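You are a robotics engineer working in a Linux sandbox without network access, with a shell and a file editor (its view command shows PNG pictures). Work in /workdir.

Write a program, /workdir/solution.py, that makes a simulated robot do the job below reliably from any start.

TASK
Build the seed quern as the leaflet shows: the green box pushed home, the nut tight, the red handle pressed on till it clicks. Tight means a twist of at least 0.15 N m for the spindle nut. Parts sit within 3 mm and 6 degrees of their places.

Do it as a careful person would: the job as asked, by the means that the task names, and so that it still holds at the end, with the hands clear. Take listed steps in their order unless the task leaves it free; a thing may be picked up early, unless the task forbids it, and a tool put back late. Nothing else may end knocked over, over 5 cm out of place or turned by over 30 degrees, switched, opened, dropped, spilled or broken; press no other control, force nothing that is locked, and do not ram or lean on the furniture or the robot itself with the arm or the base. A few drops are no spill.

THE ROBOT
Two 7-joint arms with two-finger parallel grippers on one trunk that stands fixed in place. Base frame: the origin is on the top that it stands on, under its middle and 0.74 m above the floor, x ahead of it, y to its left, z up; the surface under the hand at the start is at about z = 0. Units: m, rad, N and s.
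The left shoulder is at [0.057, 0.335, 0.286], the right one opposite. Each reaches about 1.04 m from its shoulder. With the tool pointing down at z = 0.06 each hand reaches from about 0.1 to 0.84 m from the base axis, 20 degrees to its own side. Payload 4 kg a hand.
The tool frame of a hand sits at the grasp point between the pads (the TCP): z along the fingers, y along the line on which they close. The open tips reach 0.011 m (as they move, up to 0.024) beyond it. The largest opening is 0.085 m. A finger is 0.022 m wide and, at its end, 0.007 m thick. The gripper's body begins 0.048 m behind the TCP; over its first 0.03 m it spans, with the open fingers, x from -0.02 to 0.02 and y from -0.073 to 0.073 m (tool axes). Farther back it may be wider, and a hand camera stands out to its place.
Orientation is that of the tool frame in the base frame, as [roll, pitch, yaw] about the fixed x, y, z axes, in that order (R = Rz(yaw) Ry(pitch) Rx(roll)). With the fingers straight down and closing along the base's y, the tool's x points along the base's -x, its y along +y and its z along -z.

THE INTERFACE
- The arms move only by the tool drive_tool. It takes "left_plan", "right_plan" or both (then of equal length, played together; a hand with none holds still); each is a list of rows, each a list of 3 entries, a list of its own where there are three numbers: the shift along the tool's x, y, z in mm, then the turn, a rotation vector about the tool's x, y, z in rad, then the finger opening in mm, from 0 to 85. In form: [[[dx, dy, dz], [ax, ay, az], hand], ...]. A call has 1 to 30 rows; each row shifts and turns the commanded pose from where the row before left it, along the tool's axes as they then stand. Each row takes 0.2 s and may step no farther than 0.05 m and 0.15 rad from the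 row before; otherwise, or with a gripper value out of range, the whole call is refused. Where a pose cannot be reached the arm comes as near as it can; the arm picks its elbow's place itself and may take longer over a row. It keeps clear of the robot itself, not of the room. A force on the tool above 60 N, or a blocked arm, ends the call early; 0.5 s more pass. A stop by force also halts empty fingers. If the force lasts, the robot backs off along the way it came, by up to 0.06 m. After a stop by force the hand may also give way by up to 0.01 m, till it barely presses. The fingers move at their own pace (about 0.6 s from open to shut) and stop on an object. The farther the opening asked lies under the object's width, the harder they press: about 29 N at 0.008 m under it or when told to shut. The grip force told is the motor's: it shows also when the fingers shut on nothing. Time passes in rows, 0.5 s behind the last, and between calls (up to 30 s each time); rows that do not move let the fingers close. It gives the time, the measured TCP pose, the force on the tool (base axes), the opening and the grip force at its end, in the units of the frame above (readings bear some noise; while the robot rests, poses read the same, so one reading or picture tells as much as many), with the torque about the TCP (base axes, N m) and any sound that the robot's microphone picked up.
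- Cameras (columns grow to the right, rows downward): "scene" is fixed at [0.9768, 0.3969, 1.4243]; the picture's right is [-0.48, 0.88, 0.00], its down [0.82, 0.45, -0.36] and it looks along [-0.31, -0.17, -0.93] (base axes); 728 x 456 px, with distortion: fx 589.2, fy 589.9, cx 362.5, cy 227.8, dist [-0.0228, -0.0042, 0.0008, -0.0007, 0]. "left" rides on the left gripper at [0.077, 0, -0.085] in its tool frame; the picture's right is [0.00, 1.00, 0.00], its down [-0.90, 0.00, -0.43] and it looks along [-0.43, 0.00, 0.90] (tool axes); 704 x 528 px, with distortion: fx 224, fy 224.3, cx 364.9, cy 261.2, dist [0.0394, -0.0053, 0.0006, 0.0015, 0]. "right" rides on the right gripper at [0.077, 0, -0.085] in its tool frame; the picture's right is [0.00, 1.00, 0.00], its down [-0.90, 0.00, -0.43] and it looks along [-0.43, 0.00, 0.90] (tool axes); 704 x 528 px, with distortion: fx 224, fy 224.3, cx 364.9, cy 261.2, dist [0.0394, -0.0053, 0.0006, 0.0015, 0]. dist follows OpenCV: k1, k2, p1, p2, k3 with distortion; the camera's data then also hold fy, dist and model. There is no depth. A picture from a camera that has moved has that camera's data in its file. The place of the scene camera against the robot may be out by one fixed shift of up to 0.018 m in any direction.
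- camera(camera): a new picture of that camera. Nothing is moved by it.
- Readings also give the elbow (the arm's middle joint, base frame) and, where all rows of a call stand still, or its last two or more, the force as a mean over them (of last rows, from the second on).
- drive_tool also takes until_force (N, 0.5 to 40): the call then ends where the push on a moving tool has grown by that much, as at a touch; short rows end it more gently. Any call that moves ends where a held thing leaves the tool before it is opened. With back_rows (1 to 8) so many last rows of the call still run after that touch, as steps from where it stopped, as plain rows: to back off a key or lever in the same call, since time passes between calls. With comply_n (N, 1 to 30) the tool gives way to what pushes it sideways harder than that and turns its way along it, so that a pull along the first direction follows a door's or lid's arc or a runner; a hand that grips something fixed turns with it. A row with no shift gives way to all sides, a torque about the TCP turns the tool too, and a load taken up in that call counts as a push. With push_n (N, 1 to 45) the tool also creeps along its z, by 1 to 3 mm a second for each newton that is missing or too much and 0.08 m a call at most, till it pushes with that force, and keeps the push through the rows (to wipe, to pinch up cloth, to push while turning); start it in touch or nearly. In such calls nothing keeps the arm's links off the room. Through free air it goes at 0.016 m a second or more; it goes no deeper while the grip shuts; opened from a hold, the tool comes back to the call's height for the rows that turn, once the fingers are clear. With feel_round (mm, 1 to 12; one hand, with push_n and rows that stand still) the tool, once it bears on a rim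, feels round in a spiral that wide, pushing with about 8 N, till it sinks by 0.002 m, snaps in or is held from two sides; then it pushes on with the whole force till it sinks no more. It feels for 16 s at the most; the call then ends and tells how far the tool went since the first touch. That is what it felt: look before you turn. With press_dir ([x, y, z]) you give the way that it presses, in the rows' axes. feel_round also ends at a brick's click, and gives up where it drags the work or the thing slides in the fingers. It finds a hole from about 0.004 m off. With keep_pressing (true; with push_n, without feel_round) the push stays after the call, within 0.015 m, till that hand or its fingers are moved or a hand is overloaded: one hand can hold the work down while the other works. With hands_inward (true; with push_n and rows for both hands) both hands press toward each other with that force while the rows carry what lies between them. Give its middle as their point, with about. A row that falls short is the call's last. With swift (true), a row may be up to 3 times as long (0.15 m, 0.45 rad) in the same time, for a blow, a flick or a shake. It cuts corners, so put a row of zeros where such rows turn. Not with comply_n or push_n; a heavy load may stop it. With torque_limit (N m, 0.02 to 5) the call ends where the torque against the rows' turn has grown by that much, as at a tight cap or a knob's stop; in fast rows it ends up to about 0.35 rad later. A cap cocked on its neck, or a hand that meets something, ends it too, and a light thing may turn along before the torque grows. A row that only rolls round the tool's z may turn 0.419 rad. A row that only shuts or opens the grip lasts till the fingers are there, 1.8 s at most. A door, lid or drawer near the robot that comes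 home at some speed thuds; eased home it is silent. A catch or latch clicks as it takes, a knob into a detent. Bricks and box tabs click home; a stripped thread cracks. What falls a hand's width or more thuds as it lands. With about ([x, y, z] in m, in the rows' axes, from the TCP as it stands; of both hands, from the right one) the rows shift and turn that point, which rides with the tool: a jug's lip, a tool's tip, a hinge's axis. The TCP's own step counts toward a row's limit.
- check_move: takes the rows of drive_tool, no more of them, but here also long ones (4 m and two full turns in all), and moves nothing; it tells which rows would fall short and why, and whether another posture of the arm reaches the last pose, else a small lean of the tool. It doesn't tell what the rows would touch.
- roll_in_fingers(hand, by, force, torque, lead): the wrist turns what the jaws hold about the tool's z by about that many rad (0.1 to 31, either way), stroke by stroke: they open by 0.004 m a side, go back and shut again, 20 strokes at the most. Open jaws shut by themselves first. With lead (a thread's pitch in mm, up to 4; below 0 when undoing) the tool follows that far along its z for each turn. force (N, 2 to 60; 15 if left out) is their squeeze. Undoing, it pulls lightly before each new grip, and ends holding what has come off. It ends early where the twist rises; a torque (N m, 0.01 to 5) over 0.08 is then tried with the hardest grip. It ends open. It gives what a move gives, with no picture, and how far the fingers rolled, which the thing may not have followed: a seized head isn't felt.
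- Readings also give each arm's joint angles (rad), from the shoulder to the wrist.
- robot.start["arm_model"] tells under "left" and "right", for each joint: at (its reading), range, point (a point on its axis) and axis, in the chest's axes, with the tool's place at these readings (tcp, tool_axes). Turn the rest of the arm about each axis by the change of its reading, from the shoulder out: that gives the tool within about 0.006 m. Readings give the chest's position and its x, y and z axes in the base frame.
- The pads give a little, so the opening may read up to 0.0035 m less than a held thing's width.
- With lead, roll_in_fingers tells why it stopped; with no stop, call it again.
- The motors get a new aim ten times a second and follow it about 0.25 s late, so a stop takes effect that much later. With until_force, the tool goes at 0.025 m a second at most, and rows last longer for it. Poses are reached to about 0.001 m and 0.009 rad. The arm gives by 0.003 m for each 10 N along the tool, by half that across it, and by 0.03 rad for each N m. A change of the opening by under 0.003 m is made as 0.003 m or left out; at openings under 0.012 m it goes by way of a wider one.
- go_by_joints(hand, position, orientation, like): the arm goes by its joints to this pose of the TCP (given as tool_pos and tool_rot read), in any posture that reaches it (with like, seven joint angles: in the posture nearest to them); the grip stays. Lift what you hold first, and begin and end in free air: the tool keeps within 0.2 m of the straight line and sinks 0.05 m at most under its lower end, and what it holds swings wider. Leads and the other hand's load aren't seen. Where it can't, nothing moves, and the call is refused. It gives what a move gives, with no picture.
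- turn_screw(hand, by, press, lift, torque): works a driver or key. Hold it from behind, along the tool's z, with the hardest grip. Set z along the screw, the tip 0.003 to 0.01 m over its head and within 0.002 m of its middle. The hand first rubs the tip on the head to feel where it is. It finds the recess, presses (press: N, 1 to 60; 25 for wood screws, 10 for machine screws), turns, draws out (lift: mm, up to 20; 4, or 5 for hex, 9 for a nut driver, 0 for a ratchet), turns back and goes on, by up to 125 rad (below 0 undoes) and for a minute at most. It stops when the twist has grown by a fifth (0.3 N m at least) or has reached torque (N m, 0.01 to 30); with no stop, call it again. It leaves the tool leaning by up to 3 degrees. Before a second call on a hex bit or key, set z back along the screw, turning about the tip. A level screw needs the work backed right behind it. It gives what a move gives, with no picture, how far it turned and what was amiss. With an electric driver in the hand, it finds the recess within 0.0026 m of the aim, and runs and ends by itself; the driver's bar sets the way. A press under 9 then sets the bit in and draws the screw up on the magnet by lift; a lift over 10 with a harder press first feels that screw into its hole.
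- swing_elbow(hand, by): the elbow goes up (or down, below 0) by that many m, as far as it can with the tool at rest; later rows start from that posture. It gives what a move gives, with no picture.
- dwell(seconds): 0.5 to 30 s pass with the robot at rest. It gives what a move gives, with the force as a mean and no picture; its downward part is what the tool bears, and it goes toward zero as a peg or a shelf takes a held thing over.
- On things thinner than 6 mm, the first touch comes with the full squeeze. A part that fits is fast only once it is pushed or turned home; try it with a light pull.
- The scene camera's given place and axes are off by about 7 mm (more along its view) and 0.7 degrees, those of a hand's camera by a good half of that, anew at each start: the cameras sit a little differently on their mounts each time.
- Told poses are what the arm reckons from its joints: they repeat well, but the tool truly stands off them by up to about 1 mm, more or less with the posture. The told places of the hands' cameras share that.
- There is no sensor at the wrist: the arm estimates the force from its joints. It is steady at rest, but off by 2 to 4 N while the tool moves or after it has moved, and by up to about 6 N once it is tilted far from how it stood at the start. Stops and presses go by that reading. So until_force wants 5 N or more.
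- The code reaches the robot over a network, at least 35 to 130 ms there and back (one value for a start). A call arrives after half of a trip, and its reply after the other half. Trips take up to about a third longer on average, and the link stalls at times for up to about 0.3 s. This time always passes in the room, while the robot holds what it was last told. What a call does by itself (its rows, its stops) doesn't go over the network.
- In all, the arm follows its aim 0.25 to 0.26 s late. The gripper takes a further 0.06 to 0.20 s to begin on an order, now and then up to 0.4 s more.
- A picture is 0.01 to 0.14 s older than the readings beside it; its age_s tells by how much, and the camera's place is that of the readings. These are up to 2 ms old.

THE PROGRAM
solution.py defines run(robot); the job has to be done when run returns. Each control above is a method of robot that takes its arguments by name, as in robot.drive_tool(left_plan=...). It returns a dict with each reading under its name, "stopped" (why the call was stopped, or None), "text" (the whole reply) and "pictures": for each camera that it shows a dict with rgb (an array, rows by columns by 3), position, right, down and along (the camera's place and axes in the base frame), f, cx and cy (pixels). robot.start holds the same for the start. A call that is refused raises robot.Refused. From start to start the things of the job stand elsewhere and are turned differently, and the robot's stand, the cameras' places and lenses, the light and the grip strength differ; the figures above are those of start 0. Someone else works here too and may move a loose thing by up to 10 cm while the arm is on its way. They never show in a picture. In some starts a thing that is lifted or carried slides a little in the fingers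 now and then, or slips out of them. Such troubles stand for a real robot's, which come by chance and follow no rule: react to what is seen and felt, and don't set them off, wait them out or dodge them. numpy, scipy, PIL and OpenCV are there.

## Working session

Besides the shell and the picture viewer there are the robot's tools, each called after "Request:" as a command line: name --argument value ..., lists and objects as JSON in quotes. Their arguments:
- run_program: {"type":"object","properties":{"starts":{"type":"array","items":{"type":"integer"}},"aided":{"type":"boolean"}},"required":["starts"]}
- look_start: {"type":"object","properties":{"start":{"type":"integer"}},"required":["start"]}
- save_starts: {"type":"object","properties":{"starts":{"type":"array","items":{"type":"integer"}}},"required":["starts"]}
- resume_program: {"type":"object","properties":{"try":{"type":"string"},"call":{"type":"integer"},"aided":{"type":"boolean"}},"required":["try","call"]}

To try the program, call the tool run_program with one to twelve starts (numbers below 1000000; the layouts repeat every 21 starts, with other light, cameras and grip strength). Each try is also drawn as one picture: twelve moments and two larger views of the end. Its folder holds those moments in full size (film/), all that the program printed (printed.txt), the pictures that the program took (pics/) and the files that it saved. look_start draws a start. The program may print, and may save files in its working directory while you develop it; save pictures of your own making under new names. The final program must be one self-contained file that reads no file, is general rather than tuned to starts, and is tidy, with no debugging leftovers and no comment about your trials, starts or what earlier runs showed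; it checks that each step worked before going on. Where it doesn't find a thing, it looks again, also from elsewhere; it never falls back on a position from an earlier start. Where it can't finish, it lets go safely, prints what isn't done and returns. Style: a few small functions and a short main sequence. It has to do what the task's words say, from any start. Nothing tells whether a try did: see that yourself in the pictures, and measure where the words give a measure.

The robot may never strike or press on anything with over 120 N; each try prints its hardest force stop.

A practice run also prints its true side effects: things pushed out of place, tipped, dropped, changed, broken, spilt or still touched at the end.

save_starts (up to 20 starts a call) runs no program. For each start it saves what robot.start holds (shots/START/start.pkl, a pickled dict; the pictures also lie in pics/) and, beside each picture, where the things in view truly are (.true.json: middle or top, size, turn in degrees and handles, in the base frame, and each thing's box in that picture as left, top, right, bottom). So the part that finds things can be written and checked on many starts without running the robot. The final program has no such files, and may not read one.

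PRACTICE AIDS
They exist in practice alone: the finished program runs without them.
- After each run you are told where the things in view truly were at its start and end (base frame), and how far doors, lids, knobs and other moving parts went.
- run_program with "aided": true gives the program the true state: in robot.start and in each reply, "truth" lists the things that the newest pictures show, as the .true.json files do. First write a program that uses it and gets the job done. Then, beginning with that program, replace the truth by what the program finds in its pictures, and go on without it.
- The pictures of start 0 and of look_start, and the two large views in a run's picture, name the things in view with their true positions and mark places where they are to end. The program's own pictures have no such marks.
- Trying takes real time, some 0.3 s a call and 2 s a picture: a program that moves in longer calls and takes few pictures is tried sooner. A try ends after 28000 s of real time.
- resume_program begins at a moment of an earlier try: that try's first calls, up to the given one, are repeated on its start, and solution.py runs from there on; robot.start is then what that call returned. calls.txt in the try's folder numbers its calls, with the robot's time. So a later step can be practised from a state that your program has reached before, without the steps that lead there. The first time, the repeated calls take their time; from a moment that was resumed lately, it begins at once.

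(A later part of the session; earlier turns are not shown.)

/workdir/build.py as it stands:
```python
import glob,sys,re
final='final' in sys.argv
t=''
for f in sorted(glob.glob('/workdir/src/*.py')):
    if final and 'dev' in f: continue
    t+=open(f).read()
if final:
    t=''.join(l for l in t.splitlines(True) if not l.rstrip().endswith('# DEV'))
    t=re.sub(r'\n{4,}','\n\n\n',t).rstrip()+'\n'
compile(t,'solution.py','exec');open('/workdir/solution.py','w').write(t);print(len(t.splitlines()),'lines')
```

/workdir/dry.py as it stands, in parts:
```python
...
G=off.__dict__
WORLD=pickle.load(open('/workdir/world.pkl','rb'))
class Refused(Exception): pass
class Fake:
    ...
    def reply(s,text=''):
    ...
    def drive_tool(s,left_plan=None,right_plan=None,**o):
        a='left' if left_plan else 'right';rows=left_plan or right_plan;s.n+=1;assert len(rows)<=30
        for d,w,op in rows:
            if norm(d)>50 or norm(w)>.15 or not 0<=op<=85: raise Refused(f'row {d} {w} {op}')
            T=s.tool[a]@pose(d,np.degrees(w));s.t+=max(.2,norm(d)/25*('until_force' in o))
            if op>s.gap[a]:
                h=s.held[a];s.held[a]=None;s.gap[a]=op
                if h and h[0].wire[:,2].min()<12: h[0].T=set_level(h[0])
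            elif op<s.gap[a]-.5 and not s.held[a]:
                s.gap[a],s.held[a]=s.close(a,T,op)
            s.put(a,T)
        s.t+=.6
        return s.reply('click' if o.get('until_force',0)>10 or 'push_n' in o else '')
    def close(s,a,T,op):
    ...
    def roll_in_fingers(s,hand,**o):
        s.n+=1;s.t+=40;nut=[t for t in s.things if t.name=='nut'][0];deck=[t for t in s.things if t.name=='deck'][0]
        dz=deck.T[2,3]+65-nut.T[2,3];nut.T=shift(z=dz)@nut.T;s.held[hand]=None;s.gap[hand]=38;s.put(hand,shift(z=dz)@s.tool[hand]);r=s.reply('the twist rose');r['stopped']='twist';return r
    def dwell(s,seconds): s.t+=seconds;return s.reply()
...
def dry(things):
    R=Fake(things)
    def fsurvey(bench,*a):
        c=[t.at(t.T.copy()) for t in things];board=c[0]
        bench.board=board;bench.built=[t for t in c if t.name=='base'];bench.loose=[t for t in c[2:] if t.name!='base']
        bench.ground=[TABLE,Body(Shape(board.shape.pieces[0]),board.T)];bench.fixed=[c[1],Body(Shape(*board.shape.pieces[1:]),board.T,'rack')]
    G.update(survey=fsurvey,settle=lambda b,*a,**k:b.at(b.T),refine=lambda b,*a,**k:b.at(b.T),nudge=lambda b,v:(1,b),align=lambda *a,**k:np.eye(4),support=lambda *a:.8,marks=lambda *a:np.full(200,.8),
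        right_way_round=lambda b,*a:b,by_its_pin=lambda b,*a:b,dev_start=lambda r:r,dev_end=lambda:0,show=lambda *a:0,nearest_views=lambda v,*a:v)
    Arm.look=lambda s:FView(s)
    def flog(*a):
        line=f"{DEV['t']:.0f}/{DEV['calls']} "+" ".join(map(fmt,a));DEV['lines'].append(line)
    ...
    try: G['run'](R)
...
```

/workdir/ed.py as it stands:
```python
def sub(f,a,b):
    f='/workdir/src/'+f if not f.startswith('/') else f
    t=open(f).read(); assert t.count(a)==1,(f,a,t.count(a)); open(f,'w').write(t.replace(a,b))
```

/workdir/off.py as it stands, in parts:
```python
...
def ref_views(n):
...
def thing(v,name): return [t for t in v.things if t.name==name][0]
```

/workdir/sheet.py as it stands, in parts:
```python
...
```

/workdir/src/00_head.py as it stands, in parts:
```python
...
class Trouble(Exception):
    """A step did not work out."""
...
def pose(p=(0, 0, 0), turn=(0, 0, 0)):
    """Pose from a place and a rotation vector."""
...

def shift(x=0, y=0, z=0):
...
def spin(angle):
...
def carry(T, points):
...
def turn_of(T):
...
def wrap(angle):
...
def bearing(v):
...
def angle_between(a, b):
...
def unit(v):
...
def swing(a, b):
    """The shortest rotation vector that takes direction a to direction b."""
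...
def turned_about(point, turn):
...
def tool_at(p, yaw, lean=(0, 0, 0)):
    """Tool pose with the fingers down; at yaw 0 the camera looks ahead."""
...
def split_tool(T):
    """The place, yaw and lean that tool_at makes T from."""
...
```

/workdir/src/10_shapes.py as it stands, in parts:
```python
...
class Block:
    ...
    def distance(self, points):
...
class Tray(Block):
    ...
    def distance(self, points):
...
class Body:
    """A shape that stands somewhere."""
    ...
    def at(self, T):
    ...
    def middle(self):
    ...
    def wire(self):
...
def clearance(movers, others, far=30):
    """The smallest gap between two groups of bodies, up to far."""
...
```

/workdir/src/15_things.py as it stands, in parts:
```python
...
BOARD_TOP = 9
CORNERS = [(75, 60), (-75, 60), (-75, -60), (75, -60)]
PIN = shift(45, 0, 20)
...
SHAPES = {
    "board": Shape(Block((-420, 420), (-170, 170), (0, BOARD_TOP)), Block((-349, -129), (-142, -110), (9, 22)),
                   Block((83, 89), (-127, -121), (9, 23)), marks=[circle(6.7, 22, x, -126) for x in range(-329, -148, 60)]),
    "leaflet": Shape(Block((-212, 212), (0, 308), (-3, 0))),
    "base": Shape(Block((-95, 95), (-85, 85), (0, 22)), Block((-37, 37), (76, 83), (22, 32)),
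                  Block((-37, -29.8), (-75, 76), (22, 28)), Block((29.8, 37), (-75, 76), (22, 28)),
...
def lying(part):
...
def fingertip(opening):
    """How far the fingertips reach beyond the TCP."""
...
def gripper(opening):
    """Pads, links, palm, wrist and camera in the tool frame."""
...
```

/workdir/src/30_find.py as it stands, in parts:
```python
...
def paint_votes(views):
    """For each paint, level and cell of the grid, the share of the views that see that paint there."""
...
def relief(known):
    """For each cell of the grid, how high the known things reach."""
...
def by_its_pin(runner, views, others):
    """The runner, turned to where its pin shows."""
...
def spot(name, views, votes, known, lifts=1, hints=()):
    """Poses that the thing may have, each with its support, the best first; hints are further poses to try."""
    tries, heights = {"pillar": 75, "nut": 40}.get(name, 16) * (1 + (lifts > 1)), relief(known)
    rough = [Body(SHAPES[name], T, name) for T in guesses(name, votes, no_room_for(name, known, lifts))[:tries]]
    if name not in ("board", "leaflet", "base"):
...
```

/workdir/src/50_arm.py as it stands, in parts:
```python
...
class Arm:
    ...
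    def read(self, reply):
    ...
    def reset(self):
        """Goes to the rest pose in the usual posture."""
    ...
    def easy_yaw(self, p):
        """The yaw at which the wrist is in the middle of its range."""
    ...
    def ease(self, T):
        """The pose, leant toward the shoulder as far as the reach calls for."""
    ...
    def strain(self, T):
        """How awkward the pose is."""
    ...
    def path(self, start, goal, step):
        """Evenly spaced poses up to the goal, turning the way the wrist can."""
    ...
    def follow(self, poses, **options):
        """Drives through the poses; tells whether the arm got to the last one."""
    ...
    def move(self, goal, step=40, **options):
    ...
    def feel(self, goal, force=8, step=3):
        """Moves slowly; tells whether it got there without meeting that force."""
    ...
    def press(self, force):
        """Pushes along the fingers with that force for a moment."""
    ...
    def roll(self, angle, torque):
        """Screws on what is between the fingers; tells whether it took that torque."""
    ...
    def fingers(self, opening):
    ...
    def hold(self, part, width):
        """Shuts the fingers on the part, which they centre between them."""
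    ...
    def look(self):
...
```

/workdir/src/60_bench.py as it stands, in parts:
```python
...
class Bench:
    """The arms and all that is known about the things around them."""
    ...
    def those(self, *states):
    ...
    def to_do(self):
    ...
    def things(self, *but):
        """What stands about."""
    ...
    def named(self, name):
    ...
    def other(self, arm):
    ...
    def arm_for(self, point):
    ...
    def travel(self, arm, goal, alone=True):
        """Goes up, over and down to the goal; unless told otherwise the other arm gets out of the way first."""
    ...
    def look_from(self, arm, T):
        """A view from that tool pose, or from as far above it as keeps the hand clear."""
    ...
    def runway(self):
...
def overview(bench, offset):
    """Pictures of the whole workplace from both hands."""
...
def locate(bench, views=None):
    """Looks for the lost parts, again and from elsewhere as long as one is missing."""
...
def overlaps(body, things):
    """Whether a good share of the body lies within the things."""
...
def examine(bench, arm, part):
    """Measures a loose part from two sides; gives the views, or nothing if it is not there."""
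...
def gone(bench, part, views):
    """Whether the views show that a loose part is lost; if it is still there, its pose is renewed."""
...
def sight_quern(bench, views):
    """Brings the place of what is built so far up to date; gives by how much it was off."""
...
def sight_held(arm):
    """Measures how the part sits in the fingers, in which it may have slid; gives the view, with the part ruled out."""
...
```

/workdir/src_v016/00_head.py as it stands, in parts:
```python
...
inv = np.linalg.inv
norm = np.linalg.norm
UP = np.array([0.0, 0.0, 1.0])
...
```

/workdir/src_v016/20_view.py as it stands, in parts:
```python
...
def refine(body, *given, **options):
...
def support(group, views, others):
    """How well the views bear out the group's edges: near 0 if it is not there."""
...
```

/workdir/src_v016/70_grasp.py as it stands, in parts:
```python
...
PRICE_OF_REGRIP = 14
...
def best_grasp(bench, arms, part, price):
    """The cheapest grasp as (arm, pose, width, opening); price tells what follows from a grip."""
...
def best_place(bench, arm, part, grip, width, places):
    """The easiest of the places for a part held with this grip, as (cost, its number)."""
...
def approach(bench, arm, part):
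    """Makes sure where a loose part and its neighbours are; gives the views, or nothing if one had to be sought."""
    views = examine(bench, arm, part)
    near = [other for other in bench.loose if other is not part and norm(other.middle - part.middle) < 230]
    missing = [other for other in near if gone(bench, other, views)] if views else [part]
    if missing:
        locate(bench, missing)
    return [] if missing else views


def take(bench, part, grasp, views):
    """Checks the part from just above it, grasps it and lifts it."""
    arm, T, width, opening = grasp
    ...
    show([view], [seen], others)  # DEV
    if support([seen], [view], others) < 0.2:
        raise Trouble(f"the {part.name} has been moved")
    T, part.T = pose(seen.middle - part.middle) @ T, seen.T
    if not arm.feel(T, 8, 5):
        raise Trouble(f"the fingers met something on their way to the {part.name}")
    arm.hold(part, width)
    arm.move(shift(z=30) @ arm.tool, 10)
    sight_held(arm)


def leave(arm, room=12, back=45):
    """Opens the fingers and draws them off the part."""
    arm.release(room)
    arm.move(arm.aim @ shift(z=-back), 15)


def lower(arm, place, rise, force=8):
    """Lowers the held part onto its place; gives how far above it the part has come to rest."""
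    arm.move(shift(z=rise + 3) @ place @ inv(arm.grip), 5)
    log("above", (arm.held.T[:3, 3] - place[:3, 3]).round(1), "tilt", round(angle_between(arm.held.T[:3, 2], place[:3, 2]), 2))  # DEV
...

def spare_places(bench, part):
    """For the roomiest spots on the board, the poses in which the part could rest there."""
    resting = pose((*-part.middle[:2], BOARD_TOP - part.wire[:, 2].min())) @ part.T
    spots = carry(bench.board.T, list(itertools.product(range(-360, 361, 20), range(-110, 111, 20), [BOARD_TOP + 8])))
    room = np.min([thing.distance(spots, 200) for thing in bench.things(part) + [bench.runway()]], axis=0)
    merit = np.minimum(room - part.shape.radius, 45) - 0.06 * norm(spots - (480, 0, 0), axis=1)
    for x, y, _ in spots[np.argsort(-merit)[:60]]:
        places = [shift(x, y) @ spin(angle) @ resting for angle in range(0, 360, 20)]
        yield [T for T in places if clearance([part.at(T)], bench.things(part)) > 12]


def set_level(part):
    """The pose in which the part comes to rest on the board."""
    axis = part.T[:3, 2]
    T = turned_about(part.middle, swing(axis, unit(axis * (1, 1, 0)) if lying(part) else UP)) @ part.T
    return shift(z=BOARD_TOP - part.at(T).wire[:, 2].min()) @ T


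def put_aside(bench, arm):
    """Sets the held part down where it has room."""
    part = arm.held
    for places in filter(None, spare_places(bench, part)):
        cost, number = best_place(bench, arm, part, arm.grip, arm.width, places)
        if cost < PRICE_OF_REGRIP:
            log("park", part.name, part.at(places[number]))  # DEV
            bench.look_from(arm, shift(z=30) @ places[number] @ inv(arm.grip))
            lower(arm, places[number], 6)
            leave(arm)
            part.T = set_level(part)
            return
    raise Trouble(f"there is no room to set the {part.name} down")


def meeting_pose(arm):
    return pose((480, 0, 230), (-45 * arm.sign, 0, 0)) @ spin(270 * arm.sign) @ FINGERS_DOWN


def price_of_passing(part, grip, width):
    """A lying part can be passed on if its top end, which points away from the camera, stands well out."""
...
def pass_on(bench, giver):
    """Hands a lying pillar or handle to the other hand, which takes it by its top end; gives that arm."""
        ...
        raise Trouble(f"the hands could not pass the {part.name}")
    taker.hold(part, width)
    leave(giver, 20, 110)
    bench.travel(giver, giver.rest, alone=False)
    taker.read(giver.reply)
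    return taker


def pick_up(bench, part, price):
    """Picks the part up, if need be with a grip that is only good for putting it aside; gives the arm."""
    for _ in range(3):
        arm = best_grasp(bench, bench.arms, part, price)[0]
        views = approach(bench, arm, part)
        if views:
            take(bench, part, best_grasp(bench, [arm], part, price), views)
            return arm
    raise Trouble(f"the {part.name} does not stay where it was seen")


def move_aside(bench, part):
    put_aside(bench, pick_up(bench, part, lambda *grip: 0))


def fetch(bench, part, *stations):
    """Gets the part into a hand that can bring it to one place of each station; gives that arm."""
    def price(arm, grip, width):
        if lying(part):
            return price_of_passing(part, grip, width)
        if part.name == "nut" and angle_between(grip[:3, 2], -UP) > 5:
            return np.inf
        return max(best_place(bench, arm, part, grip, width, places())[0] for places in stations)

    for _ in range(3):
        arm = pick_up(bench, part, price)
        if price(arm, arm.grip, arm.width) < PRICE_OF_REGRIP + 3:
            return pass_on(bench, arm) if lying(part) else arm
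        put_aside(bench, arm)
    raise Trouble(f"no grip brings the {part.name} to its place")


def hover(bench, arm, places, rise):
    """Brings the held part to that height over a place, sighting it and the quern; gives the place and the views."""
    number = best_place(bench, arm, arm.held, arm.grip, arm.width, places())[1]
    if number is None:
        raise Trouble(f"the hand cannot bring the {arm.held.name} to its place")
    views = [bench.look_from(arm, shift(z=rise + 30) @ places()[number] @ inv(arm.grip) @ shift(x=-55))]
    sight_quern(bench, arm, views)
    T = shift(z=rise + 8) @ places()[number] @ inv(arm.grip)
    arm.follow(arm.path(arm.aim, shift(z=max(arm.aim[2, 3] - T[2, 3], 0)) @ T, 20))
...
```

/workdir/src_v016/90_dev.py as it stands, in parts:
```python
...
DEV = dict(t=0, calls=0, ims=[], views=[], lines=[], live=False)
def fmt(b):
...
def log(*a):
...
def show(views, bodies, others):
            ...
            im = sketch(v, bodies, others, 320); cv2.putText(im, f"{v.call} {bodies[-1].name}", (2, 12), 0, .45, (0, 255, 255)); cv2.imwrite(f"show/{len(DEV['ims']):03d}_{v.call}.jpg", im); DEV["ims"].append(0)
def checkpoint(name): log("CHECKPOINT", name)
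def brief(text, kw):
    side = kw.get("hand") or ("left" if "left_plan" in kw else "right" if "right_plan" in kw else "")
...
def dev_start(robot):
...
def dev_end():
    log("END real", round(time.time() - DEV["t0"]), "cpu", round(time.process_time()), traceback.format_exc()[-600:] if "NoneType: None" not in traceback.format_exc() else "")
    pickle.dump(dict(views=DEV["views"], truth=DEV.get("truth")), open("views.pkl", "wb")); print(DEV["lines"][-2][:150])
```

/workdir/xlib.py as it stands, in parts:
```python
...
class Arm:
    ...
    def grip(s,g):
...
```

```bash
cd /workdir && cat > /tmp/e3.py <<'EOF'
import sys; sys.path.insert(0,'/workdir')
from ed import sub
f='70_grasp.py'
sub(f,'''    """Makes sure where a loose part and its neighbours are; gives the views, or nothing if one had to be sought."""
    views = examine(bench, arm, part)
    near = [other for other in bench.loose if other is not part and norm(other.middle - part.middle) < 230]
    missing = [other for other in near if gone(bench, other, views)] if views else [part]
    if missing:
        locate(bench, missing)
    return [] if missing else views
''','''    """Makes sure where a loose part and its neighbours are; gives the views, or nothing if one had to be sought."""
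    views = examine(bench, arm, part)
    if not views:
        part.state = "lost"
        raise Trouble(f"the {part.name} is not where it was")
    near = [other for other in bench.those("loose") if other is not part and norm(other.middle - part.middle) < 230]
    if [other for other in near if gone(bench, other, views)]:
        locate(bench)
        return []
    return views
''')
sub(f,'''    if support([seen], [view], others) < 0.2:
        raise''','''    if support([seen], [view], others) < 0.2:
        part.state = "lost"
        raise''')
sub(f,'''    arm.hold(part, width)
    arm.move(shift(z=30) @ arm.tool, 10)
    sight_held(arm)
''','''    arm.hold(part, width)
    if part.name == "box":
        draw_out(bench, arm)
    arm.move(shift(z=30) @ arm.tool, 10)
    sight_held(arm)


def draw_out(bench, arm):
    """Draws the held box out from under the deck, if any of it is there."""
    x, y, z = carry(inv(bench.base.T), arm.held.wire).T
    under = (np.abs(x) < 95) & (np.abs(y) < 85) & (z > 20) & (z < 72)
    if under.any():
        arm.move(shift(z=2) @ pose(-(y[under].max() + 88) * bench.base.T[:3, 1]) @ arm.tool, 8)
''')
t=open('/workdir/src/'+f).read()
a=t.index('def spare_places'); b=t.index('def meeting_pose')
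t=t[:a]+'''def spare_places(bench, part):
    """For the roomiest spots on the board, the poses in which the part could rest there, tilted as it is."""
    resting = pose((*-part.middle[:2], BOARD_TOP - part.wire[:, 2].min())) @ part.T
    spots = carry(bench.board.T, list(itertools.product(range(-360, 361, 20), range(-110, 111, 20), [BOARD_TOP + 8])))
    room = np.min([thing.distance(spots, 200) for thing in bench.things() + [bench.runway()]], axis=0)
    merit = np.minimum(room - part.shape.radius, 45) - 0.06 * norm(spots - (480, 0, 0), axis=1)
    for x, y, _ in spots[np.argsort(-merit)[:60]]:
        places = [shift(x, y) @ spin(angle) @ resting for angle in range(0, 360, 20)]
        yield [T for T in places if clearance([part.at(T)], bench.things()) > 12]


def set_level(part):
    """The pose in which the part comes to rest on the board."""
    axis = part.T[:3, 2]
    T = turned_about(part.middle, swing(axis, unit(axis * (1, 1, 0)) if lying(part) else UP)) @ part.T
    return shift(z=BOARD_TOP - part.at(T).wire[:, 2].min()) @ T


def put_aside(bench, arm):
    """Sets the held part down where it has room, level if the hand can do that."""
    part = arm.held
    hanging = part.at(tool_at((0, 0, 0), 0) @ arm.grip)
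    for resting in (hanging.at(set_level(hanging)), hanging):
        for places in itertools.islice(filter(None, spare_places(bench, resting)), 25):
            cost, number = best_place(bench, arm, part, arm.grip, arm.width, places)
            if cost < PRICE_OF_REGRIP:
                log("park", part.name, part.at(places[number]))  # DEV
                bench.look_from(arm, shift(z=30) @ places[number] @ inv(arm.grip))
                lower(arm, places[number], 6)
                leave(arm)
                part.T = set_level(part)
                return
    raise Trouble(f"there is no room to set the {part.name} down")


'''+t[b:]
a=t.index('def pick_up')
t=t[:a]+'''def pick_up(bench, part, price):
    """Picks the part up, if need be with a grip that is only good for putting it aside; gives the arm."""
    for arm in bench.arms:
        if arm.held is part:
            return arm
        if arm.held:
            put_aside(bench, arm)
    for _ in range(3):
        arm = best_grasp(bench, bench.arms, part, price)[0]
        views = approach(bench, arm, part)
        if views:
            take(bench, part, best_grasp(bench, [arm], part, price), views)
            return arm
    raise Trouble(f"the things around the {part.name} do not stay where they were seen")


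def move_aside(bench, part):
    put_aside(bench, pick_up(bench, part, lambda *grip: 0))


def askew(grip):
    return angle_between(grip[:3, 2], -UP) > 5


def fetch(bench, part, *stations):
    """Gets the part into a hand that can bring it to one place of each station; gives that arm."""
    def price(arm, grip, width):
        if lying(part):
            return price_of_passing(part, grip, width)
        if part.name == "nut" and askew(grip):
            return np.inf
        return max(best_place(bench, arm, part, grip, width, places())[0] for places in stations)

    for _ in range(3):
        arm = pick_up(bench, part, price)
        if price(arm, arm.grip, arm.width) < PRICE_OF_REGRIP + 3:
            return pass_on(bench, arm) if lying(part) else arm
        put_aside(bench, arm)
    raise Trouble(f"no grip brings the {part.name} to its place")


def hover(bench, arm, places, rise):
    """Brings the held part to that height over one of its places, sighting it and the quern; gives the place."""
    number = best_place(bench, arm, arm.held, arm.grip, arm.width, places())[1]
    if number is None:
        raise Trouble(f"the hand cannot bring the {arm.held.name} to its place")
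    views = [bench.look_from(arm, shift(z=rise + 30) @ places()[number] @ inv(arm.grip) @ shift(x=-55))]
    sight_quern(bench, views)
    T = shift(z=rise + 8) @ places()[number] @ inv(arm.grip)
    arm.follow(arm.path(arm.aim, shift(z=max(arm.aim[2, 3] - T[2, 3], 0)) @ T, 20))
    arm.move(T, 15)
    views.append(sight_held(arm))
    sight_quern(bench, views)
    if arm.held.name == "handle":
        runner = bench.named("runner")
        runner.T = by_its_pin(runner, views, bench.things(runner)).T
    return places()[number]


def set_on(bench, part, places, rise):
    """Sets a part onto or into one of its places, which it leaves when lifted by rise; gives the arm and the place."""
    arm = fetch(bench, part, places)
    for _ in range(3):
        place = hover(bench, arm, places, rise)
        if lower(arm, place, rise) < 3:
            leave(arm)
            return arm, place
        arm.move(shift(z=rise + 8) @ place @ inv(arm.grip), 8)
    put_aside(bench, arm)
    raise Trouble(f"the {part.name} does not go onto its place")


def is_at(bench, part, places, within):
    """Whether a loose part is at one of the places already, as after a slip over it."""
    def near(limit):
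        return any(norm(T[:3, 3] - part.T[:3, 3]) < limit for T in places())

    if part.state != "loose" or not near(within + 5):
        return False
    sight_quern(bench, approach(bench, bench.arm_for(part.middle), part) or overview(bench, OFFSETS[0]))
    return near(within)


def confirm(bench, arm, part, place):
    """Looks whether the part that was let go sits at its place, and if so counts it as built."""
    view, others, part.T = arm.look(), bench.things(part), place
    place = sight_quern(bench, [view]) @ place
    seen = refine(part.at(place), [view], others, (2, 2, 1, 0, 0, 2), (5, 3, 2, 1.5, 1.5))
    merit, off = support([seen], [view], others), seen.T[:3, 3] - place[:3, 3]
    log("confirm", part.name, round(merit, 2), off.round(1), turn_of(inv(place) @ seen.T).round(1))  # DEV
    show([view], [seen], others)  # DEV
    if merit < 0.25 or norm(off) > 2.8:
        part.state = "lost"
        raise Trouble(f"the {part.name} does not sit at its place")
    part.T, part.state = seen.T, "built"


def install(bench, part, places, rise):
    if is_at(bench, part, places, 2.5):
        part.state = "built"
    else:
        arm, place = set_on(bench, part, places, rise)
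        confirm(bench, arm, part, place)
'''
open('/workdir/src/'+f,'w').write(t)
sub(f,'''    taker.hold(part, width)
    leave(giver, 20, 110)
''','''    taker.hold(part, width)
    giver.held = None
    leave(giver, 20, 110)
''')
EOF
python3 /tmp/e3.py
cat > src/80_job.py <<'EOF'


# ---------------------------------------------------------------- the steps of the leaflet

# The box's way in, as arguments of on_rails. One corner goes in first and is laid against its rail.
ENTRY = [(-92, 3, 10, -2.5, 6), (-75, 2.5, 10, -2.5, 6), (-75, 2.5, 10, 1.8, 6), (-66, 2.5, 9, 1.8), (-20, 1.5, 4), (20, 1)]
HOME = 76
# Twists to ask for, roll by roll; the lesser ones are for fingers that slip before they reach the first.
TWISTS = [0.3] * 9 + [0.23] * 2 + [0.18] * 2


def all_round(T):
    return [T @ spin(angle) for angle in range(0, 360, 15)]


def fit_pillar(bench):
    base, waiting = bench.base, [part for part in bench.those("loose", "held") if part.name == "pillar"]
    if not waiting:
        raise Trouble("a pillar is not to be found")
    free = [corner for corner in CORNERS
            if all(norm(part.T[:3, 3] - carry(base.T, (*corner, 11))) > 10 for part in bench.those("built"))]
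    pillar = min(waiting, key=lambda part: (part.state != "held", norm(part.middle - base.middle)))
    install(bench, pillar, lambda: [T for corner in free for T in all_round(base.T @ shift(*corner, 11))], 11)


def fit_deck(bench):
    """Small parts that the deck would put out of the hand's reach are moved away first."""
    for part in bench.those("loose"):
        if part.name in ("handle", "nut") and clearance([part], bench.those("built")) < 25:
            move_aside(bench, part)
    install(bench, bench.named("deck"), lambda: [bench.base.T @ shift(z=72) @ spin(angle) for angle in (0, 180)], 11)


def on_rails(base, nose, up=0, pitch=0, side=0, yaw=0):
    """The box's pose with its front lower edge at that y of the base, and that far above the base's top."""
    return base.T @ pose((side, nose, 22 + up), (0, 0, yaw)) @ pose(turn=(-pitch, 0, 0)) @ shift(y=-75)


def nose_of(base, box):
    """How far in the box's nose is; None unless it lies between the rails."""
    nose = carry(inv(base.T) @ box.T, (0, 75, 0))[1]
    off = inv(on_rails(base, nose)) @ box.T
    return nose if norm(off[:3, 3]) < 3 and norm(turn_of(off)) < 3 and nose > -20 else None


def insert_box(bench, box):
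    """Carries the box in under the deck, nose down, as far as the hand can go with it."""
    base = bench.base
    for part in bench.those("loose"):
        if part is not box and part.wire[:, 2].max() > base.T[2, 3] + 20 and clearance([part], [bench.runway()]) < 0:
            move_aside(bench, part)
    arm = fetch(bench, box, lambda: [on_rails(base, *ENTRY[0])], lambda: [on_rails(base, *ENTRY[-1])])
    over = on_rails(base, 110, 60) @ inv(arm.grip)
    back = 25 * base.T[:3, 1] - 60 * np.sign(over[:3, 0] @ base.T[:3, 1]) * base.T[:3, 1]
    sight_quern(bench, [bench.look_from(arm, pose(side * base.T[:3, 0] + back) @ over) for side in (-150, 150)])
    bench.travel(arm, on_rails(base, *ENTRY[0]) @ inv(arm.grip))
    sight_held(arm)
    way = [on_rails(base, *stage) @ inv(arm.grip) for stage in ENTRY]
    for number, T in enumerate(way):
        done = arm.feel(T, 12, 4)
        log("slid", done, (inv(T @ arm.grip) @ box.T @ shift(y=75))[:3, 3].round(1), arm.reply[arm.side + "_ft_force"])  # DEV
        if not done:
            for T in way[:number][::-1]:
                arm.move(T, 8)
            raise Trouble("the box does not go between its rails")
    arm.feel(on_rails(base, ENTRY[-1][0], -0.5) @ inv(arm.grip))
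    leave(arm, 14, 60)


def sight_box(bench, arm, box):
    """Measures from beside the rails how far in the box's nose is."""
    base = bench.base
    yaw = min((bearing(side * base.T[:, 0]) for side in (-1, 1)), key=lambda yaw: abs(wrap(yaw - arm.easy_yaw(base.middle))))
    view = bench.look_from(arm, tool_at(carry(base.T, (0, -150, 70)), yaw))
    sight_quern(bench, [view])
    others = bench.things(box)
    seen = refine(box, [view], others, (1, 5, 1, 0, 0, 1), (8, 5, 3, 2, 1.5, 1.5), base.T[:3, :3])
    log("box", round(support([seen], [view], others), 2), (inv(on_rails(base, 0)) @ seen.T)[:3, 3].round(1), turn_of(inv(base.T) @ seen.T).round(1))  # DEV
    show([view], [seen], others)  # DEV
    if support([seen], [view], others) < 0.25 or nose_of(base, seen) is None:
        box.state = "lost"
        raise Trouble("the box does not lie between its rails")
    box.T = seen.T
    return nose_of(base, box)


def push_box(bench, arm, box, start):
    """Pushes the box home with the side of the shut fingers against its knob."""
    base = bench.base

    def pushing(nose, yaw):
        knob = carry(on_rails(base, nose), (0, -91 - 11, 17))
        return arm.ease(tool_at(knob, yaw, max(nose - 20, 0) / 7 * base.T[:3, 0]) @ shift(z=-fingertip(0)))

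    def cost(yaw):
        T = pushing(HOME + 2, yaw)
        return clearance([Body(gripper(0), T)], bench.things(box)) < 2, arm.strain(T)

    yaw = min((bearing(side * base.T[:, 1]) for side in (-1, 1)), key=cost)
    arm.opening = 0
    bench.travel(arm, arm.ease(shift(z=45) @ pushing(start - 10, yaw)))
    if not arm.feel(pushing(start - 10, yaw), 8, 5):
        raise Trouble("the fingers met something behind the box")
    done = arm.feel(pushing(HOME - 6, yaw), 10, 4) and arm.feel(pushing(HOME + 2, yaw), 6, 1)
    log("pushed", done, (inv(base.T) @ arm.tool)[:3, 3] - (inv(base.T) @ pushing(76, yaw))[:3, 3], arm.reply[arm.side + "_ft_force"])  # DEV
    reached = carry(inv(base.T) @ arm.tool, (0, 0, fingertip(0)))[1] + 91 + 11 + 75
    box.T = on_rails(base, np.clip(reached, start, HOME))
    arm.move(pushing(reached - 25, yaw), 15)


def slide_box(bench):
    box = bench.named("box")
    if box.state == "held" or nose_of(bench.base, box) is None:
        insert_box(bench, box)
    arm = bench.arm_for(carry(bench.base.T, (0, -130, 0)))
    for _ in range(4):
        nose = sight_box(bench, arm, box)
        if nose > HOME - 1.8:
            box.state = "built"
            return
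        box.state = "loose"
        push_box(bench, arm, box, nose)
    raise Trouble("the box does not go home")


def fit_bed_stone(bench):
    deck = bench.named("deck")
    install(bench, bench.named("bed stone"), lambda: all_round(deck.T @ shift(z=12)), 64)


def fit_runner(bench):
    base, bed = bench.base, bench.named("bed stone")
    install(bench, bench.named("runner"), lambda: [pose(carry(bed.T, (0, 0, 18)), turn_of(base.T))], 46)


def round_the_nut(arm, deck):
    """The tool pose from which the fingers reach the nut all the way down its thread."""
    p = carry(deck.T, (0, 0, 68 + fingertip(30)))
    return tool_at(p, arm.easy_yaw(p) + 90)


def start_nut(bench, nut, deck):
    """Presses the nut lightly onto the thread; gives the arm that holds it there."""
    def places():
        return all_round(deck.T @ shift(z=73))

    if is_at(bench, nut, lambda: [deck.T @ shift(z=z) for z in range(65, 77, 2)], 5):
        arm = bench.arm_for(nut.middle)
        arm.opening = 46
        bench.travel(arm, shift(z=35) @ round_the_nut(arm, deck))
        arm.feel(round_the_nut(arm, deck))
        arm.hold(nut, 30)
        arm.feel(shift(z=-1.5) @ arm.aim, 6, 1)
        return arm
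    arm = fetch(bench, nut, places)
    place = hover(bench, arm, places, 4)
    if askew(arm.grip):
        raise Trouble("the nut has tipped in the fingers")
    place = place @ spin(split_tool(round_the_nut(arm, deck))[1] - arm.yaw)
    arm.move(shift(z=12) @ place @ inv(arm.grip))
    lower(arm, shift(z=-1) @ place, 5, 6)
    return arm


def screw_nut(bench):
    deck, nut = bench.named("deck"), bench.named("nut")
    arm = start_nut(bench, nut, deck)
    for number, twist in enumerate(TWISTS):
        tight = arm.roll(350 if number else 175, twist)
        log("rolled", (inv(round_the_nut(arm, deck)) @ arm.tool)[:3, 3].round(1), arm.reply["stopped"], arm.reply.get("fingers rolled"), round(arm.gap, 1))  # DEV
        if tight or arm.gap < 33:
            break
        arm.opening = 46
        arm.move(round_the_nut(arm, deck))
    leave(arm, 16)
    if not tight:
        raise Trouble("the nut does not get tight")
    confirm(bench, arm, nut, deck.T @ shift(z=65))


def fit_hopper(bench):
    runner = bench.named("runner")
    install(bench, bench.named("hopper"), lambda: all_round(runner.T @ shift(z=20)), 28)


def clicked(bench):
    return any(sound in arm.sounds for arm in bench.arms for sound in ("snap", "click"))


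def press_handle(bench):
    runner, handle = bench.named("runner"), bench.named("handle")

    def places():
        return all_round(runner.T @ PIN)

    if is_at(bench, handle, places, 6):
        arm, place = bench.arm_for(handle.middle), handle.T
        arm.opening = 0
        bench.travel(arm, tool_at(carry(place, (0, 0, 125)), arm.easy_yaw(handle.middle)))
    else:
        for arm in bench.arms:
            arm.sounds = ""
        arm, place = set_on(bench, handle, places, 46)
        arm.fingers(0)
    top = tool_at(carry(place, (0, 0, 68 + fingertip(0))), arm.yaw)
    arm.move(shift(z=4) @ top, 8)
    for force in (12, 20, 28, 36, 45):
        if not clicked(bench):
            arm.press(force)
            log("pressed", force, (arm.tool[:3, 3] - top[:3, 3]).round(1), arm.reply[arm.side + "_ft_force"], arm.reply["stopped"], arm.sounds)  # DEV
    arm.move(shift(z=15) @ top, 8)
    arm.fingers(60)
    if not clicked(bench):
        raise Trouble("the handle does not click")
    confirm(bench, arm, handle, place)


STEPS = {"pillar": fit_pillar, "deck": fit_deck, "box": slide_box, "bed stone": fit_bed_stone, "runner": fit_runner,
         "nut": screw_nut, "hopper": fit_hopper, "handle": press_handle}


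# ---------------------------------------------------------------- the job

ATTEMPTS = 12


def build(bench, offset):
    """Takes stock, does the steps that are still to be done, and makes sure that the box has stayed home."""
    for arm in bench.arms:
        arm.reset()
    (take_stock if bench.board else survey)(bench, offset)
    while bench.to_do():
        log("STEP", bench.to_do()[0])  # DEV
        STEPS[bench.to_do()[0]](bench)
    slide_box(bench)


def withdraw(bench):
    """Draws the hands out of whatever they were doing and takes them to their rest poses."""
    for arm in sorted(bench.arms, key=lambda arm: bool(arm.held)):
        with contextlib.suppress(Trouble, arm.robot.Refused):
            if not arm.held and norm(arm.tool[:3, 3] - arm.rest[:3, 3]) > 20:
                arm.move(arm.ease(arm.aim @ shift(z=-50)), 15)
            bench.travel(arm, arm.rest, alone=False)


def let_go(bench):
    for arm in bench.arms:
        with contextlib.suppress(Trouble, arm.robot.Refused):
            if arm.held:
                put_aside(bench, arm)
    withdraw(bench)


def run(robot):
    robot = dev_start(robot)  # DEV
    bench = Bench(robot)
    DEV["bench"] = bench  # DEV
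    for attempt in range(ATTEMPTS):
        try:
            build(bench, OFFSETS[attempt % len(OFFSETS)])
            break
        except (Trouble, robot.Refused) as trouble:
            print("Trouble:", trouble) if not DEV["live"] else 0  # DEV
            log("TROUBLE", trouble)  # DEV
            withdraw(bench)
    let_go(bench)
    print("Not done: " + ", ".join(bench.to_do()) if bench.to_do() else "The quern is built.")
EOF
cat >> src/90_dev.py <<'EOF'
def note_search(bench, views):
    DEV.setdefault("searches", []).append(dict(calls=[v.call for v in views], board=bench.board.T.copy(), things=[(t.name, t.T.copy()) for t in bench.things()],
                                              lost=[(t.name, None if t.T is None else t.T.copy()) for t in bench.those("lost")]))
_run = run
def run(robot):
    try: _run(robot)
    finally: dev_end()
EOF
python3 - <<'EOF'
import sys; sys.path.insert(0,'/workdir')
from ed import sub
sub('90_dev.py','def checkpoint(name): log("CHECKPOINT", name)\n','')
sub('90_dev.py','''truth=DEV.get("truth")), open("views.pkl", "wb")); print(DEV["lines"][-2][:150])''','''truth=DEV.get("truth"), searches=DEV.get("searches")), open("views.pkl", "wb"))
    print(*[l[:90] for l in DEV["lines"] if "TROUBLE" in l or "SLID" in l][:8], sep="\\n")''')
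# dry run
d='/workdir/dry.py'
sub(d,"return s.reply('click' if o.get('until_force',0)>10 or 'push_n' in o else '')","r=s.reply();r['heard']='snap'*('push_n' in o);return r")
sub(d,"r['stopped']='twist';return r","r['stopped']='torque asked for';return r")
sub(d,"bench.board=board;bench.built=[t for t in c if t.name=='base'];bench.loose=[t for t in c[2:] if t.name!='base']",
"""bench.board=board
        for t in c[2:]: p=[p for p in bench.those('lost') if p.name==t.name][0];p.T=t.T;p.state='built' if t.name=='base' else 'loose'""")
sub(d,"G.update(survey=fsurvey,","G.update(ATTEMPTS=1,survey=fsurvey,")
EOF
cat dryall.sh; python3 dry.py -v 1 | cut -c1-150 | tail -40
```

```text
cd /workdir; (python3 dry.py 0 1 2 3 4 5 6 7 8 9 10 > /tmp/d1 2>&1 &  python3 dry.py 11 12 13 14 15 16 17 18 19 20 > /tmp/d2 2>&1; wait); cat /tmp/d1 /tmp/d2 | cut -c1-300
139/57 grasp right <tool [450.0, -294.0, 63.0] yaw -168 lean 0> width 14 opening 38 cost 4.0
142/58 take right 0.8 [0.0,0.0,0.0]
160/68 STEP box
160/68 grasp left <tool [506.0, 179.0, 47.0] yaw -179 lean 0> width 4 opening 28 cost 8.7
170/71 grasp left <tool [506.0, 179.0, 47.0] yaw -179 lean 0> width 4 opening 28 cost 8.7
173/72 take left 0.8 [0.0,0.0,0.0]
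196/79 slid True [0.0,75.0,0.0] [0, 0, 0]
198/80 slid True [0.0,75.0,0.0] [0, 0, 0]
199/81 slid True [0.0,75.0,0.0] [0, 0, 0]
201/82 slid True [0.0,75.0,0.0] [0, 0, 0]
204/83 slid True [0.0,75.0,0.0] [0, 0, 0]
206/84 slid True [0.0,75.0,0.0] [0, 0, 0]
217/89 box 0.8 [0.0,20.0,-0.5] [0.0,-0.0,-0.0]
230/93 pushed True [-0.0,1.88,-0.02] [0, 0, 0]
235/95 box 0.8 [-0.0,76.0,0.0] [0.0,0.0,-0.0]
235/95 STEP bed stone
235/95 grasp left <tool [392.0, 299.0, 61.0] yaw 177 lean 0> width 26 opening 50 cost 3.5
245/98 grasp left <tool [392.0, 299.0, 61.0] yaw 177 lean 0> width 26 opening 50 cost 3.5
248/99 take left 0.8 [0.0,0.0,0.0]
269/109 STEP runner
269/109 grasp left <tool [570.0, 369.0, 53.0] yaw 109 lean 0> width 48 opening 72 cost 6.8
277/111 grasp left <tool [570.0, 369.0, 53.0] yaw 109 lean 0> width 48 opening 72 cost 6.8
282/112 take left 0.8 [0.0,0.0,0.0]
303/122 STEP nut
303/122 grasp right <tool [678.0, -58.0, 36.0] yaw -152 lean 0> width 30 opening 54 cost 4.4
313/125 grasp right <tool [678.0, -58.0, 36.0] yaw -152 lean 0> width 30 opening 54 cost 4.4
317/126 take right 0.8 [0.0,0.0,0.0]
373/136 rolled [0.0,0.0,1.0] torque asked for None 38.0
376/138 STEP hopper
376/138 grasp left <tool [636.0, 197.0, 56.0] yaw 166 lean 0> width 68 opening 85 cost 4.1
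387/141 grasp left <tool [636.0, 197.0, 56.0] yaw 166 lean 0> width 68 opening 85 cost 4.1
390/142 take left 0.8 [0.0,0.0,0.0]
408/152 STEP handle
408/152 grasp left <tool [621.0, 133.0, 36.0] yaw -77 lean 0> width 18 opening 42 cost 4.7
415/154 grasp left <tool [621.0, 133.0, 36.0] yaw -77 lean 0> width 18 opening 42 cost 4.7
419/155 take left 0.8 [0.0,0.0,0.0]
467/177 pressed 12 [-0.0,-0.0,4.0] [0, 0, 0] None snap
472/180 box 0.8 [-0.0,76.0,0.0] [0.0,0.0,-0.0]
The quern is built.
== 1 t 479 cpu 10 tw 130 parked [] []
```

```bash
cd /workdir && python3 - <<'EOF'
from ed import sub
sub('80_job.py','(inv(T @ arm.grip) @ box.T @ shift(y=75))[:3, 3].round(1)','(inv(T @ arm.grip @ shift(y=75)) @ box.T @ shift(y=75))[:3, 3].round(1)')
EOF
export OMP_NUM_THREADS=1; sh dryall.sh | grep -v "is built"; python3 t20.py 38 28
```

```text
== 0 t 497 cpu 11 tw 130 parked ['handle'] []
== 1 t 479 cpu 10 tw 130 parked [] []
== 2 t 523 cpu 17 tw 130 parked ['handle', 'nut'] []
== 3 t 547 cpu 10 tw 131 parked ['bed'] []
== 4 t 485 cpu 15 tw 129 parked [] []
== 5 t 517 cpu 12 tw 131 parked ['nut'] []
== 6 t 466 cpu 9 tw 130 parked [] []
== 7 t 503 cpu 9 tw 131 parked [] []
== 8 t 473 cpu 7 tw 130 parked [] []
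== 9 t 543 cpu 11 tw 130 parked ['handle', 'nut'] []
== 10 t 470 cpu 9 tw 130 parked [] []
== 11 t 474 cpu 11 tw 130 parked [] []
== 12 t 515 cpu 14 tw 130 parked ['handle'] []
== 13 t 497 cpu 12 tw 130 parked ['handle'] []
== 14 t 466 cpu 10 tw 148 parked [] []
== 15 t 480 cpu 9 tw 130 parked [] []
== 16 t 480 cpu 9 tw 130 parked [] []
== 17 t 501 cpu 9 tw 162 parked [] []
== 18 t 491 cpu 8 tw 130 parked ['nut'] []
== 19 t 484 cpu 8 tw 164 parked [] []
== 20 t 552 cpu 12 tw 131 parked ['handle'] []
38 lea .77[5,1] .46x; hop .78 .15x; pil .69 .56 .54 .27[12,1] .16x; han .55; nut .73 .69x; 26 s
28 lea .76[7,4]; hop .77 .13x; pil .65 .54 .46 .23x .22[8,6]; han .52; nut .67 .64x; 23 s
```

```bash
cd /workdir && cat > t21.py <<'EOF'
from off import *
for n in map(int,sys.argv[1:]):
  V,P,D=ref_views(n);votes=paint_votes(V)
  b=[t for t in D['truth'] if 'board' in t['name']][0];TB=pose((b['centre'][0]*1000,b['centre'][1]*1000,0),(0,0,b['yaw']))
  known=[Body(SHAPES['board'],TB,'board')]+[p for p in P if p.name!='nut'];nut=[p for p in P if p.name=='nut'][0]
  seen=[]
  for s,B in spot('nut',V,votes,known):
    if any(norm(B.middle-x)<5 for x in seen) or s<.3: continue
    seen.append(B.middle);q=min(known[1:],key=lambda k:k.distance(B.middle[None])[0])
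    print(n,round(s,2),fmt(B),'d',round(norm(B.middle-nut.middle)),q.name,(B.middle-q.T[:3,3]).round(),overlaps(B,known[1:]))
EOF
OMP_NUM_THREADS=1 python3 t21.py 38 28 21 30
```

```text
38 0.73 <nut [672.5, -69.2, 8.8] yaw 5.0 tilt 0.0> d 1 pillar [-12. -45.  15.] False
38 0.7 <nut [575.8, 417.7, 30.4] yaw 0.8 tilt 0.0> d 497 runner [-1. -1. 27.] True
38 0.36 <nut [352.5, 377.3, 8.4] yaw -0.0 tilt 0.0> d 549 bed stone [-41.  23.   5.] True
28 0.67 <nut [309.4, -25.5, 8.7] yaw 1.5 tilt 0.0> d 2 pillar [-16. -58.   6.] False
28 0.66 <nut [512.3, 326.3, 31.8] yaw 0.4 tilt 7.9> d 405 runner [ 0.  2. 30.] True
28 0.46 <nut [322.3, 397.0, 4.5] yaw -0.1 tilt 0.0> d 422 bed stone [-34.  39.   2.] True
28 0.3 <nut [698.7, 557.6, 9.2] yaw -1.7 tilt 0.0> d 700 runner [186. 234.   7.] False
28 0.3 <nut [315.1, 361.8, 13.3] yaw 0.0 tilt 0.0> d 387 bed stone [-42.   4.  11.] True
21 0.73 <nut [649.5, 14.6, 9.2] yaw 0.7 tilt 0.0> d 1 pillar [-29.  82.   6.] False
21 0.52 <nut [565.9, 450.3, 26.3] yaw -0.1 tilt 0.0> d 444 runner [ 2.  2. 25.] True
21 0.43 <nut [377.7, 520.0, 10.4] yaw 0.1 tilt 0.0> d 574 bed stone [-0. 47.  8.] True
21 0.42 <nut [564.9, 511.2, 15.3] yaw -0.6 tilt 46.5> d 508 runner [ 1. 68. 12.] False
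21 0.4 <nut [228.7, 152.6, 9.4] yaw -0.1 tilt 0.0> d 442 handle [-122.   39.    0.] False
21 0.3 <nut [224.5, 153.4, 0.6] yaw -1.4 tilt 9.6> d 447 handle [-127.   41.   -9.] False
30 0.65 <nut [679.3, -9.8, 10.2] yaw -6.5 tilt 38.0> d 0 handle [ 88. -35.  -3.] False
30 0.36 <nut [600.6, 443.0, 18.8] yaw -3.9 tilt 48.5> d 465 runner [10. 65. 14.] False
30 0.31 <nut [250.8, 130.8, 10.4] yaw -0.0 tilt 0.0> d 455 base [-214.   97.    8.] False
```

```bash
cd /workdir && python3 - <<'EOF'
from ed import sub
sub('30_find.py','''    tries, heights = {"pillar": 75, "nut": 40}.get(name, 16) * (1 + (lifts > 1)), relief(known)
''','''    tries = {"pillar": 75, "nut": 40}.get(name, 16) * (1 + (lifts > 1))
    heights = relief([thing for thing in known if lifts > 1 or thing.name == "board"])
''')
EOF
OMP_NUM_THREADS=1 python3 t21.py 38 28 30 | cut -c1-120; python3 build.py; python3 -m pyflakes solution.py 2>&1 | head
```

```text
38 0.73 <nut [672.5, -69.2, 8.8] yaw 5.0 tilt 0.0> d 1 pillar [-12. -45.  15.] False
38 0.36 <nut [352.5, 377.3, 8.4] yaw -0.0 tilt 0.0> d 549 bed stone [-41.  23.   5.] True
28 0.67 <nut [309.4, -25.5, 8.7] yaw 1.5 tilt 0.0> d 2 pillar [-16. -58.   6.] False
28 0.46 <nut [322.3, 397.0, 4.5] yaw -0.1 tilt 0.0> d 422 bed stone [-34.  39.   2.] True
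28 0.36 <nut [310.9, 365.5, 7.2] yaw -0.2 tilt 14.3> d 390 bed stone [-47.   7.   5.] True
28 0.3 <nut [698.7, 557.6, 9.2] yaw -1.7 tilt 0.0> d 700 runner [186. 234.   7.] False
28 0.3 <nut [315.1, 361.8, 13.3] yaw 0.0 tilt 0.0> d 387 bed stone [-42.   4.  11.] True
30 0.65 <nut [679.3, -9.8, 10.2] yaw -6.5 tilt 38.0> d 0 handle [ 88. -35.  -3.] False
30 0.31 <nut [250.8, 130.8, 10.4] yaw -0.0 tilt 0.0> d 455 base [-214.   97.    8.] False
1730 lines
python3.13: No module named pyflakes
```

Request:
run_program --starts '[3,42,49]'

```text
start 3: the program ran to its end; ended at 1109 s after 488 calls; force stops 0; side effects: none; picture: runs/017_start3/film.png
truly, at the start (base frame, m): quern base middle [0.467, -0.028, 0.026], turned -178.0 degrees; pillar middle [0.69, -0.317, 0.036], turned 66.0 degrees; pillar middle [0.586, -0.402, 0.045], turned -45.0 degrees; pillar middle [0.707, -0.379, 0.012], turned -66.0 degrees; pillar middle [0.481, -0.416, 0.045], turned -36.0 degrees; meal scoop box middle [0.45, 0.106, 0.026], turned 90.0 degrees; quern deck middle [0.49, -0.243, 0.047], turned 94.0 degrees; bed stone middle [0.432, 0.273, 0.036], turned -91.0 degrees; runner stone middle [0.586, 0.273, 0.027], turned -86.0 degrees; hopper middle [0.688, 0.113, 0.029], turned 18.0 degrees; spindle nut middle [0.655, -0.087, 0.016], turned 100.0 degrees; turning handle middle [0.576, 0.131, 0.018], turned 130.0 degrees; seed quern parts board middle [0.508, -0.053, 0.011], turned 90.0 degrees; seed quern leaflet middle [0.187, -0.031, 0.133], turned 93.0 degrees
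truly, at the end (base frame, m): quern base middle [0.467, -0.033, 0.026], turned -176.0 degrees; pillar middle [0.396, -0.097, 0.056], turned 112.0 degrees; pillar middle [0.546, -0.087, 0.056], turned -12.0 degrees; pillar middle [0.539, 0.032, 0.056], turned 127.0 degrees; pillar middle [0.389, 0.023, 0.056], turned 27.0 degrees; meal scoop box middle [0.466, -0.026, 0.048], turned -176.0 degrees; quern deck middle [0.467, -0.032, 0.119], turned -177.0 degrees; bed stone middle [0.466, -0.032, 0.119], turned -116.0 degrees; runner stone middle [0.466, -0.033, 0.129], turned -176.0 degrees; hopper middle [0.466, -0.033, 0.153], turned -14.0 degrees; spindle nut middle [0.467, -0.032, 0.152], turned -167.0 degrees; turning handle middle [0.421, -0.036, 0.165], turned -147.0 degrees; sponge middle [0.365, 0.605, 0.156]; coffee bean beaker middle [0.51, 0.7, 0.18], turned -90.0 degrees; seed quern parts board middle [0.508, -0.053, 0.011], turned 90.0 degrees
The quern is built.
146/53 TROUBLE the pillar slipped out of the fingers
411/207 TROUBLE the deck slipped out of the fingers
606/298 TROUBLE the box does not go between its rails
649/318 SLID
803/400 SLID
1012/435 SLID

start 42: the program ran to its end; ended at 2120 s after 1038 calls; force stops 0; side effects: none; picture: runs/017_start42/film.png
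truly, at the start (base frame, m): quern base middle [0.483, 0.117, 0.026], turned 89.0 degrees; pillar middle [0.579, -0.281, 0.045], turned -55.0 degrees; pillar middle [0.495, -0.262, 0.045], turned 1.0 degrees; pillar middle [0.679, -0.066, 0.045], turned -71.0 degrees; pillar middle [0.644, -0.28, 0.045], turned 98.0 degrees; meal scoop box middle [0.47, 0.266, 0.026], turned 89.0 degrees; quern deck middle [0.482, -0.125, 0.047], turned 156.0 degrees; bed stone middle [0.376, 0.472, 0.036], turned -136.0 degrees; runner stone middle [0.562, 0.447, 0.027], turned 105.0 degrees; hopper middle [0.634, 0.275, 0.031], turned -32.0 degrees; spindle nut middle [0.649, 0.016, 0.016], turned 32.0 degrees; turning handle middle [0.37, 0.142, 0.018], turned 63.0 degrees; seed quern leaflet middle [0.188, 0.022, 0.133], turned 93.0 degrees; seed quern parts board middle [0.517, 0.114, 0.011], turned 89.0 degrees
truly, at the end (base frame, m): quern base middle [0.483, 0.117, 0.026], turned 89.0 degrees; pillar middle [0.424, 0.193, 0.056], turned -2.0 degrees; pillar middle [0.541, 0.041, 0.056], turned 34.0 degrees; pillar middle [0.421, 0.043, 0.056], turned -56.0 degrees; pillar middle [0.544, 0.191, 0.056], turned 144.0 degrees; meal scoop box middle [0.49, 0.116, 0.048], turned 89.0 degrees; quern deck middle [0.483, 0.117, 0.119], turned 89.0 degrees; bed stone middle [0.483, 0.118, 0.119], turned 163.0 degrees; runner stone middle [0.483, 0.118, 0.129], turned 90.0 degrees; hopper middle [0.483, 0.117, 0.153], turned -61.0 degrees; spindle nut middle [0.483, 0.117, 0.152], turned 119.0 degrees; turning handle middle [0.483, -0.071, 0.043], turned 163.0 degrees; seed quern parts board middle [0.517, 0.114, 0.011], turned 89.0 degrees; sponge middle [0.365, 0.755, 0.156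]
Not done: handle
528/265 TROUBLE the fingers met something on their way to the nut
878/379 SLID
910/396 TROUBLE the handle does not go onto its place
1032/460 TROUBLE the handle does not go onto its place
1129/514 SLID
1148/523 TROUBLE the handle does not go onto its place
1238/570 SLID
1270/587 TROUBLE the handle does not go onto its place

start 49: the program ran to its end; ended at 821 s after 365 calls; force stops 0; side effects: none; picture: runs/017_start49/film.png
truly, at the start (base frame, m): quern base middle [0.452, -0.007, 0.026], turned 89.0 degrees; pillar middle [0.325, 0.033, 0.045], turned -94.0 degrees; pillar middle [0.614, 0.031, 0.045], turned 77.0 degrees; pillar middle [0.588, -0.475, 0.011], turned 170.0 degrees; pillar middle [0.636, -0.407, 0.045], turned -91.0 degrees; meal scoop box middle [0.417, 0.154, 0.026], turned 89.0 degrees; quern deck middle [0.435, -0.277, 0.047], turned 133.0 degrees; bed stone middle [0.357, 0.359, 0.036], turned 24.0 degrees; runner stone middle [0.512, 0.324, 0.027], turned 103.0 degrees; hopper middle [0.61, 0.148, 0.031], turned -156.0 degrees; spindle nut middle [0.31, -0.025, 0.016], turned -81.0 degrees; turning handle middle [0.627, -0.025, 0.018], turned -152.0 degrees; seed quern parts board middle [0.472, -0.007, 0.011], turned 89.0 degrees; seed quern leaflet middle [0.164, 0.045, 0.133], turned 91.0 degrees
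truly, at the end (base frame, m): quern base middle [0.452, -0.007, 0.026], turned 90.0 degrees; pillar middle [0.393, 0.069, 0.056], turned -79.0 degrees; pillar middle [0.391, -0.081, 0.056], turned 88.0 degrees; pillar middle [0.513, 0.068, 0.056], turned 25.0 degrees; pillar middle [0.511, -0.082, 0.056], turned -47.0 degrees; meal scoop box middle [0.459, -0.006, 0.048], turned 89.0 degrees; quern deck middle [0.453, -0.006, 0.119], turned 89.0 degrees; bed stone middle [0.452, -0.006, 0.119], turned -25.0 degrees; runner stone middle [0.453, -0.005, 0.129], turned 89.0 degrees; hopper middle [0.453, -0.005, 0.153], turned 179.0 degrees; spindle nut middle [0.453, -0.006, 0.152], turned -6.0 degrees; turning handle middle [0.453, 0.04, 0.165], turned 149.0 degrees; sponge middle [0.315, 0.655, 0.156]; coffee bean beaker middle [0.46, 0.75, 0.18], turned -90.0 degrees
The quern is built.
```

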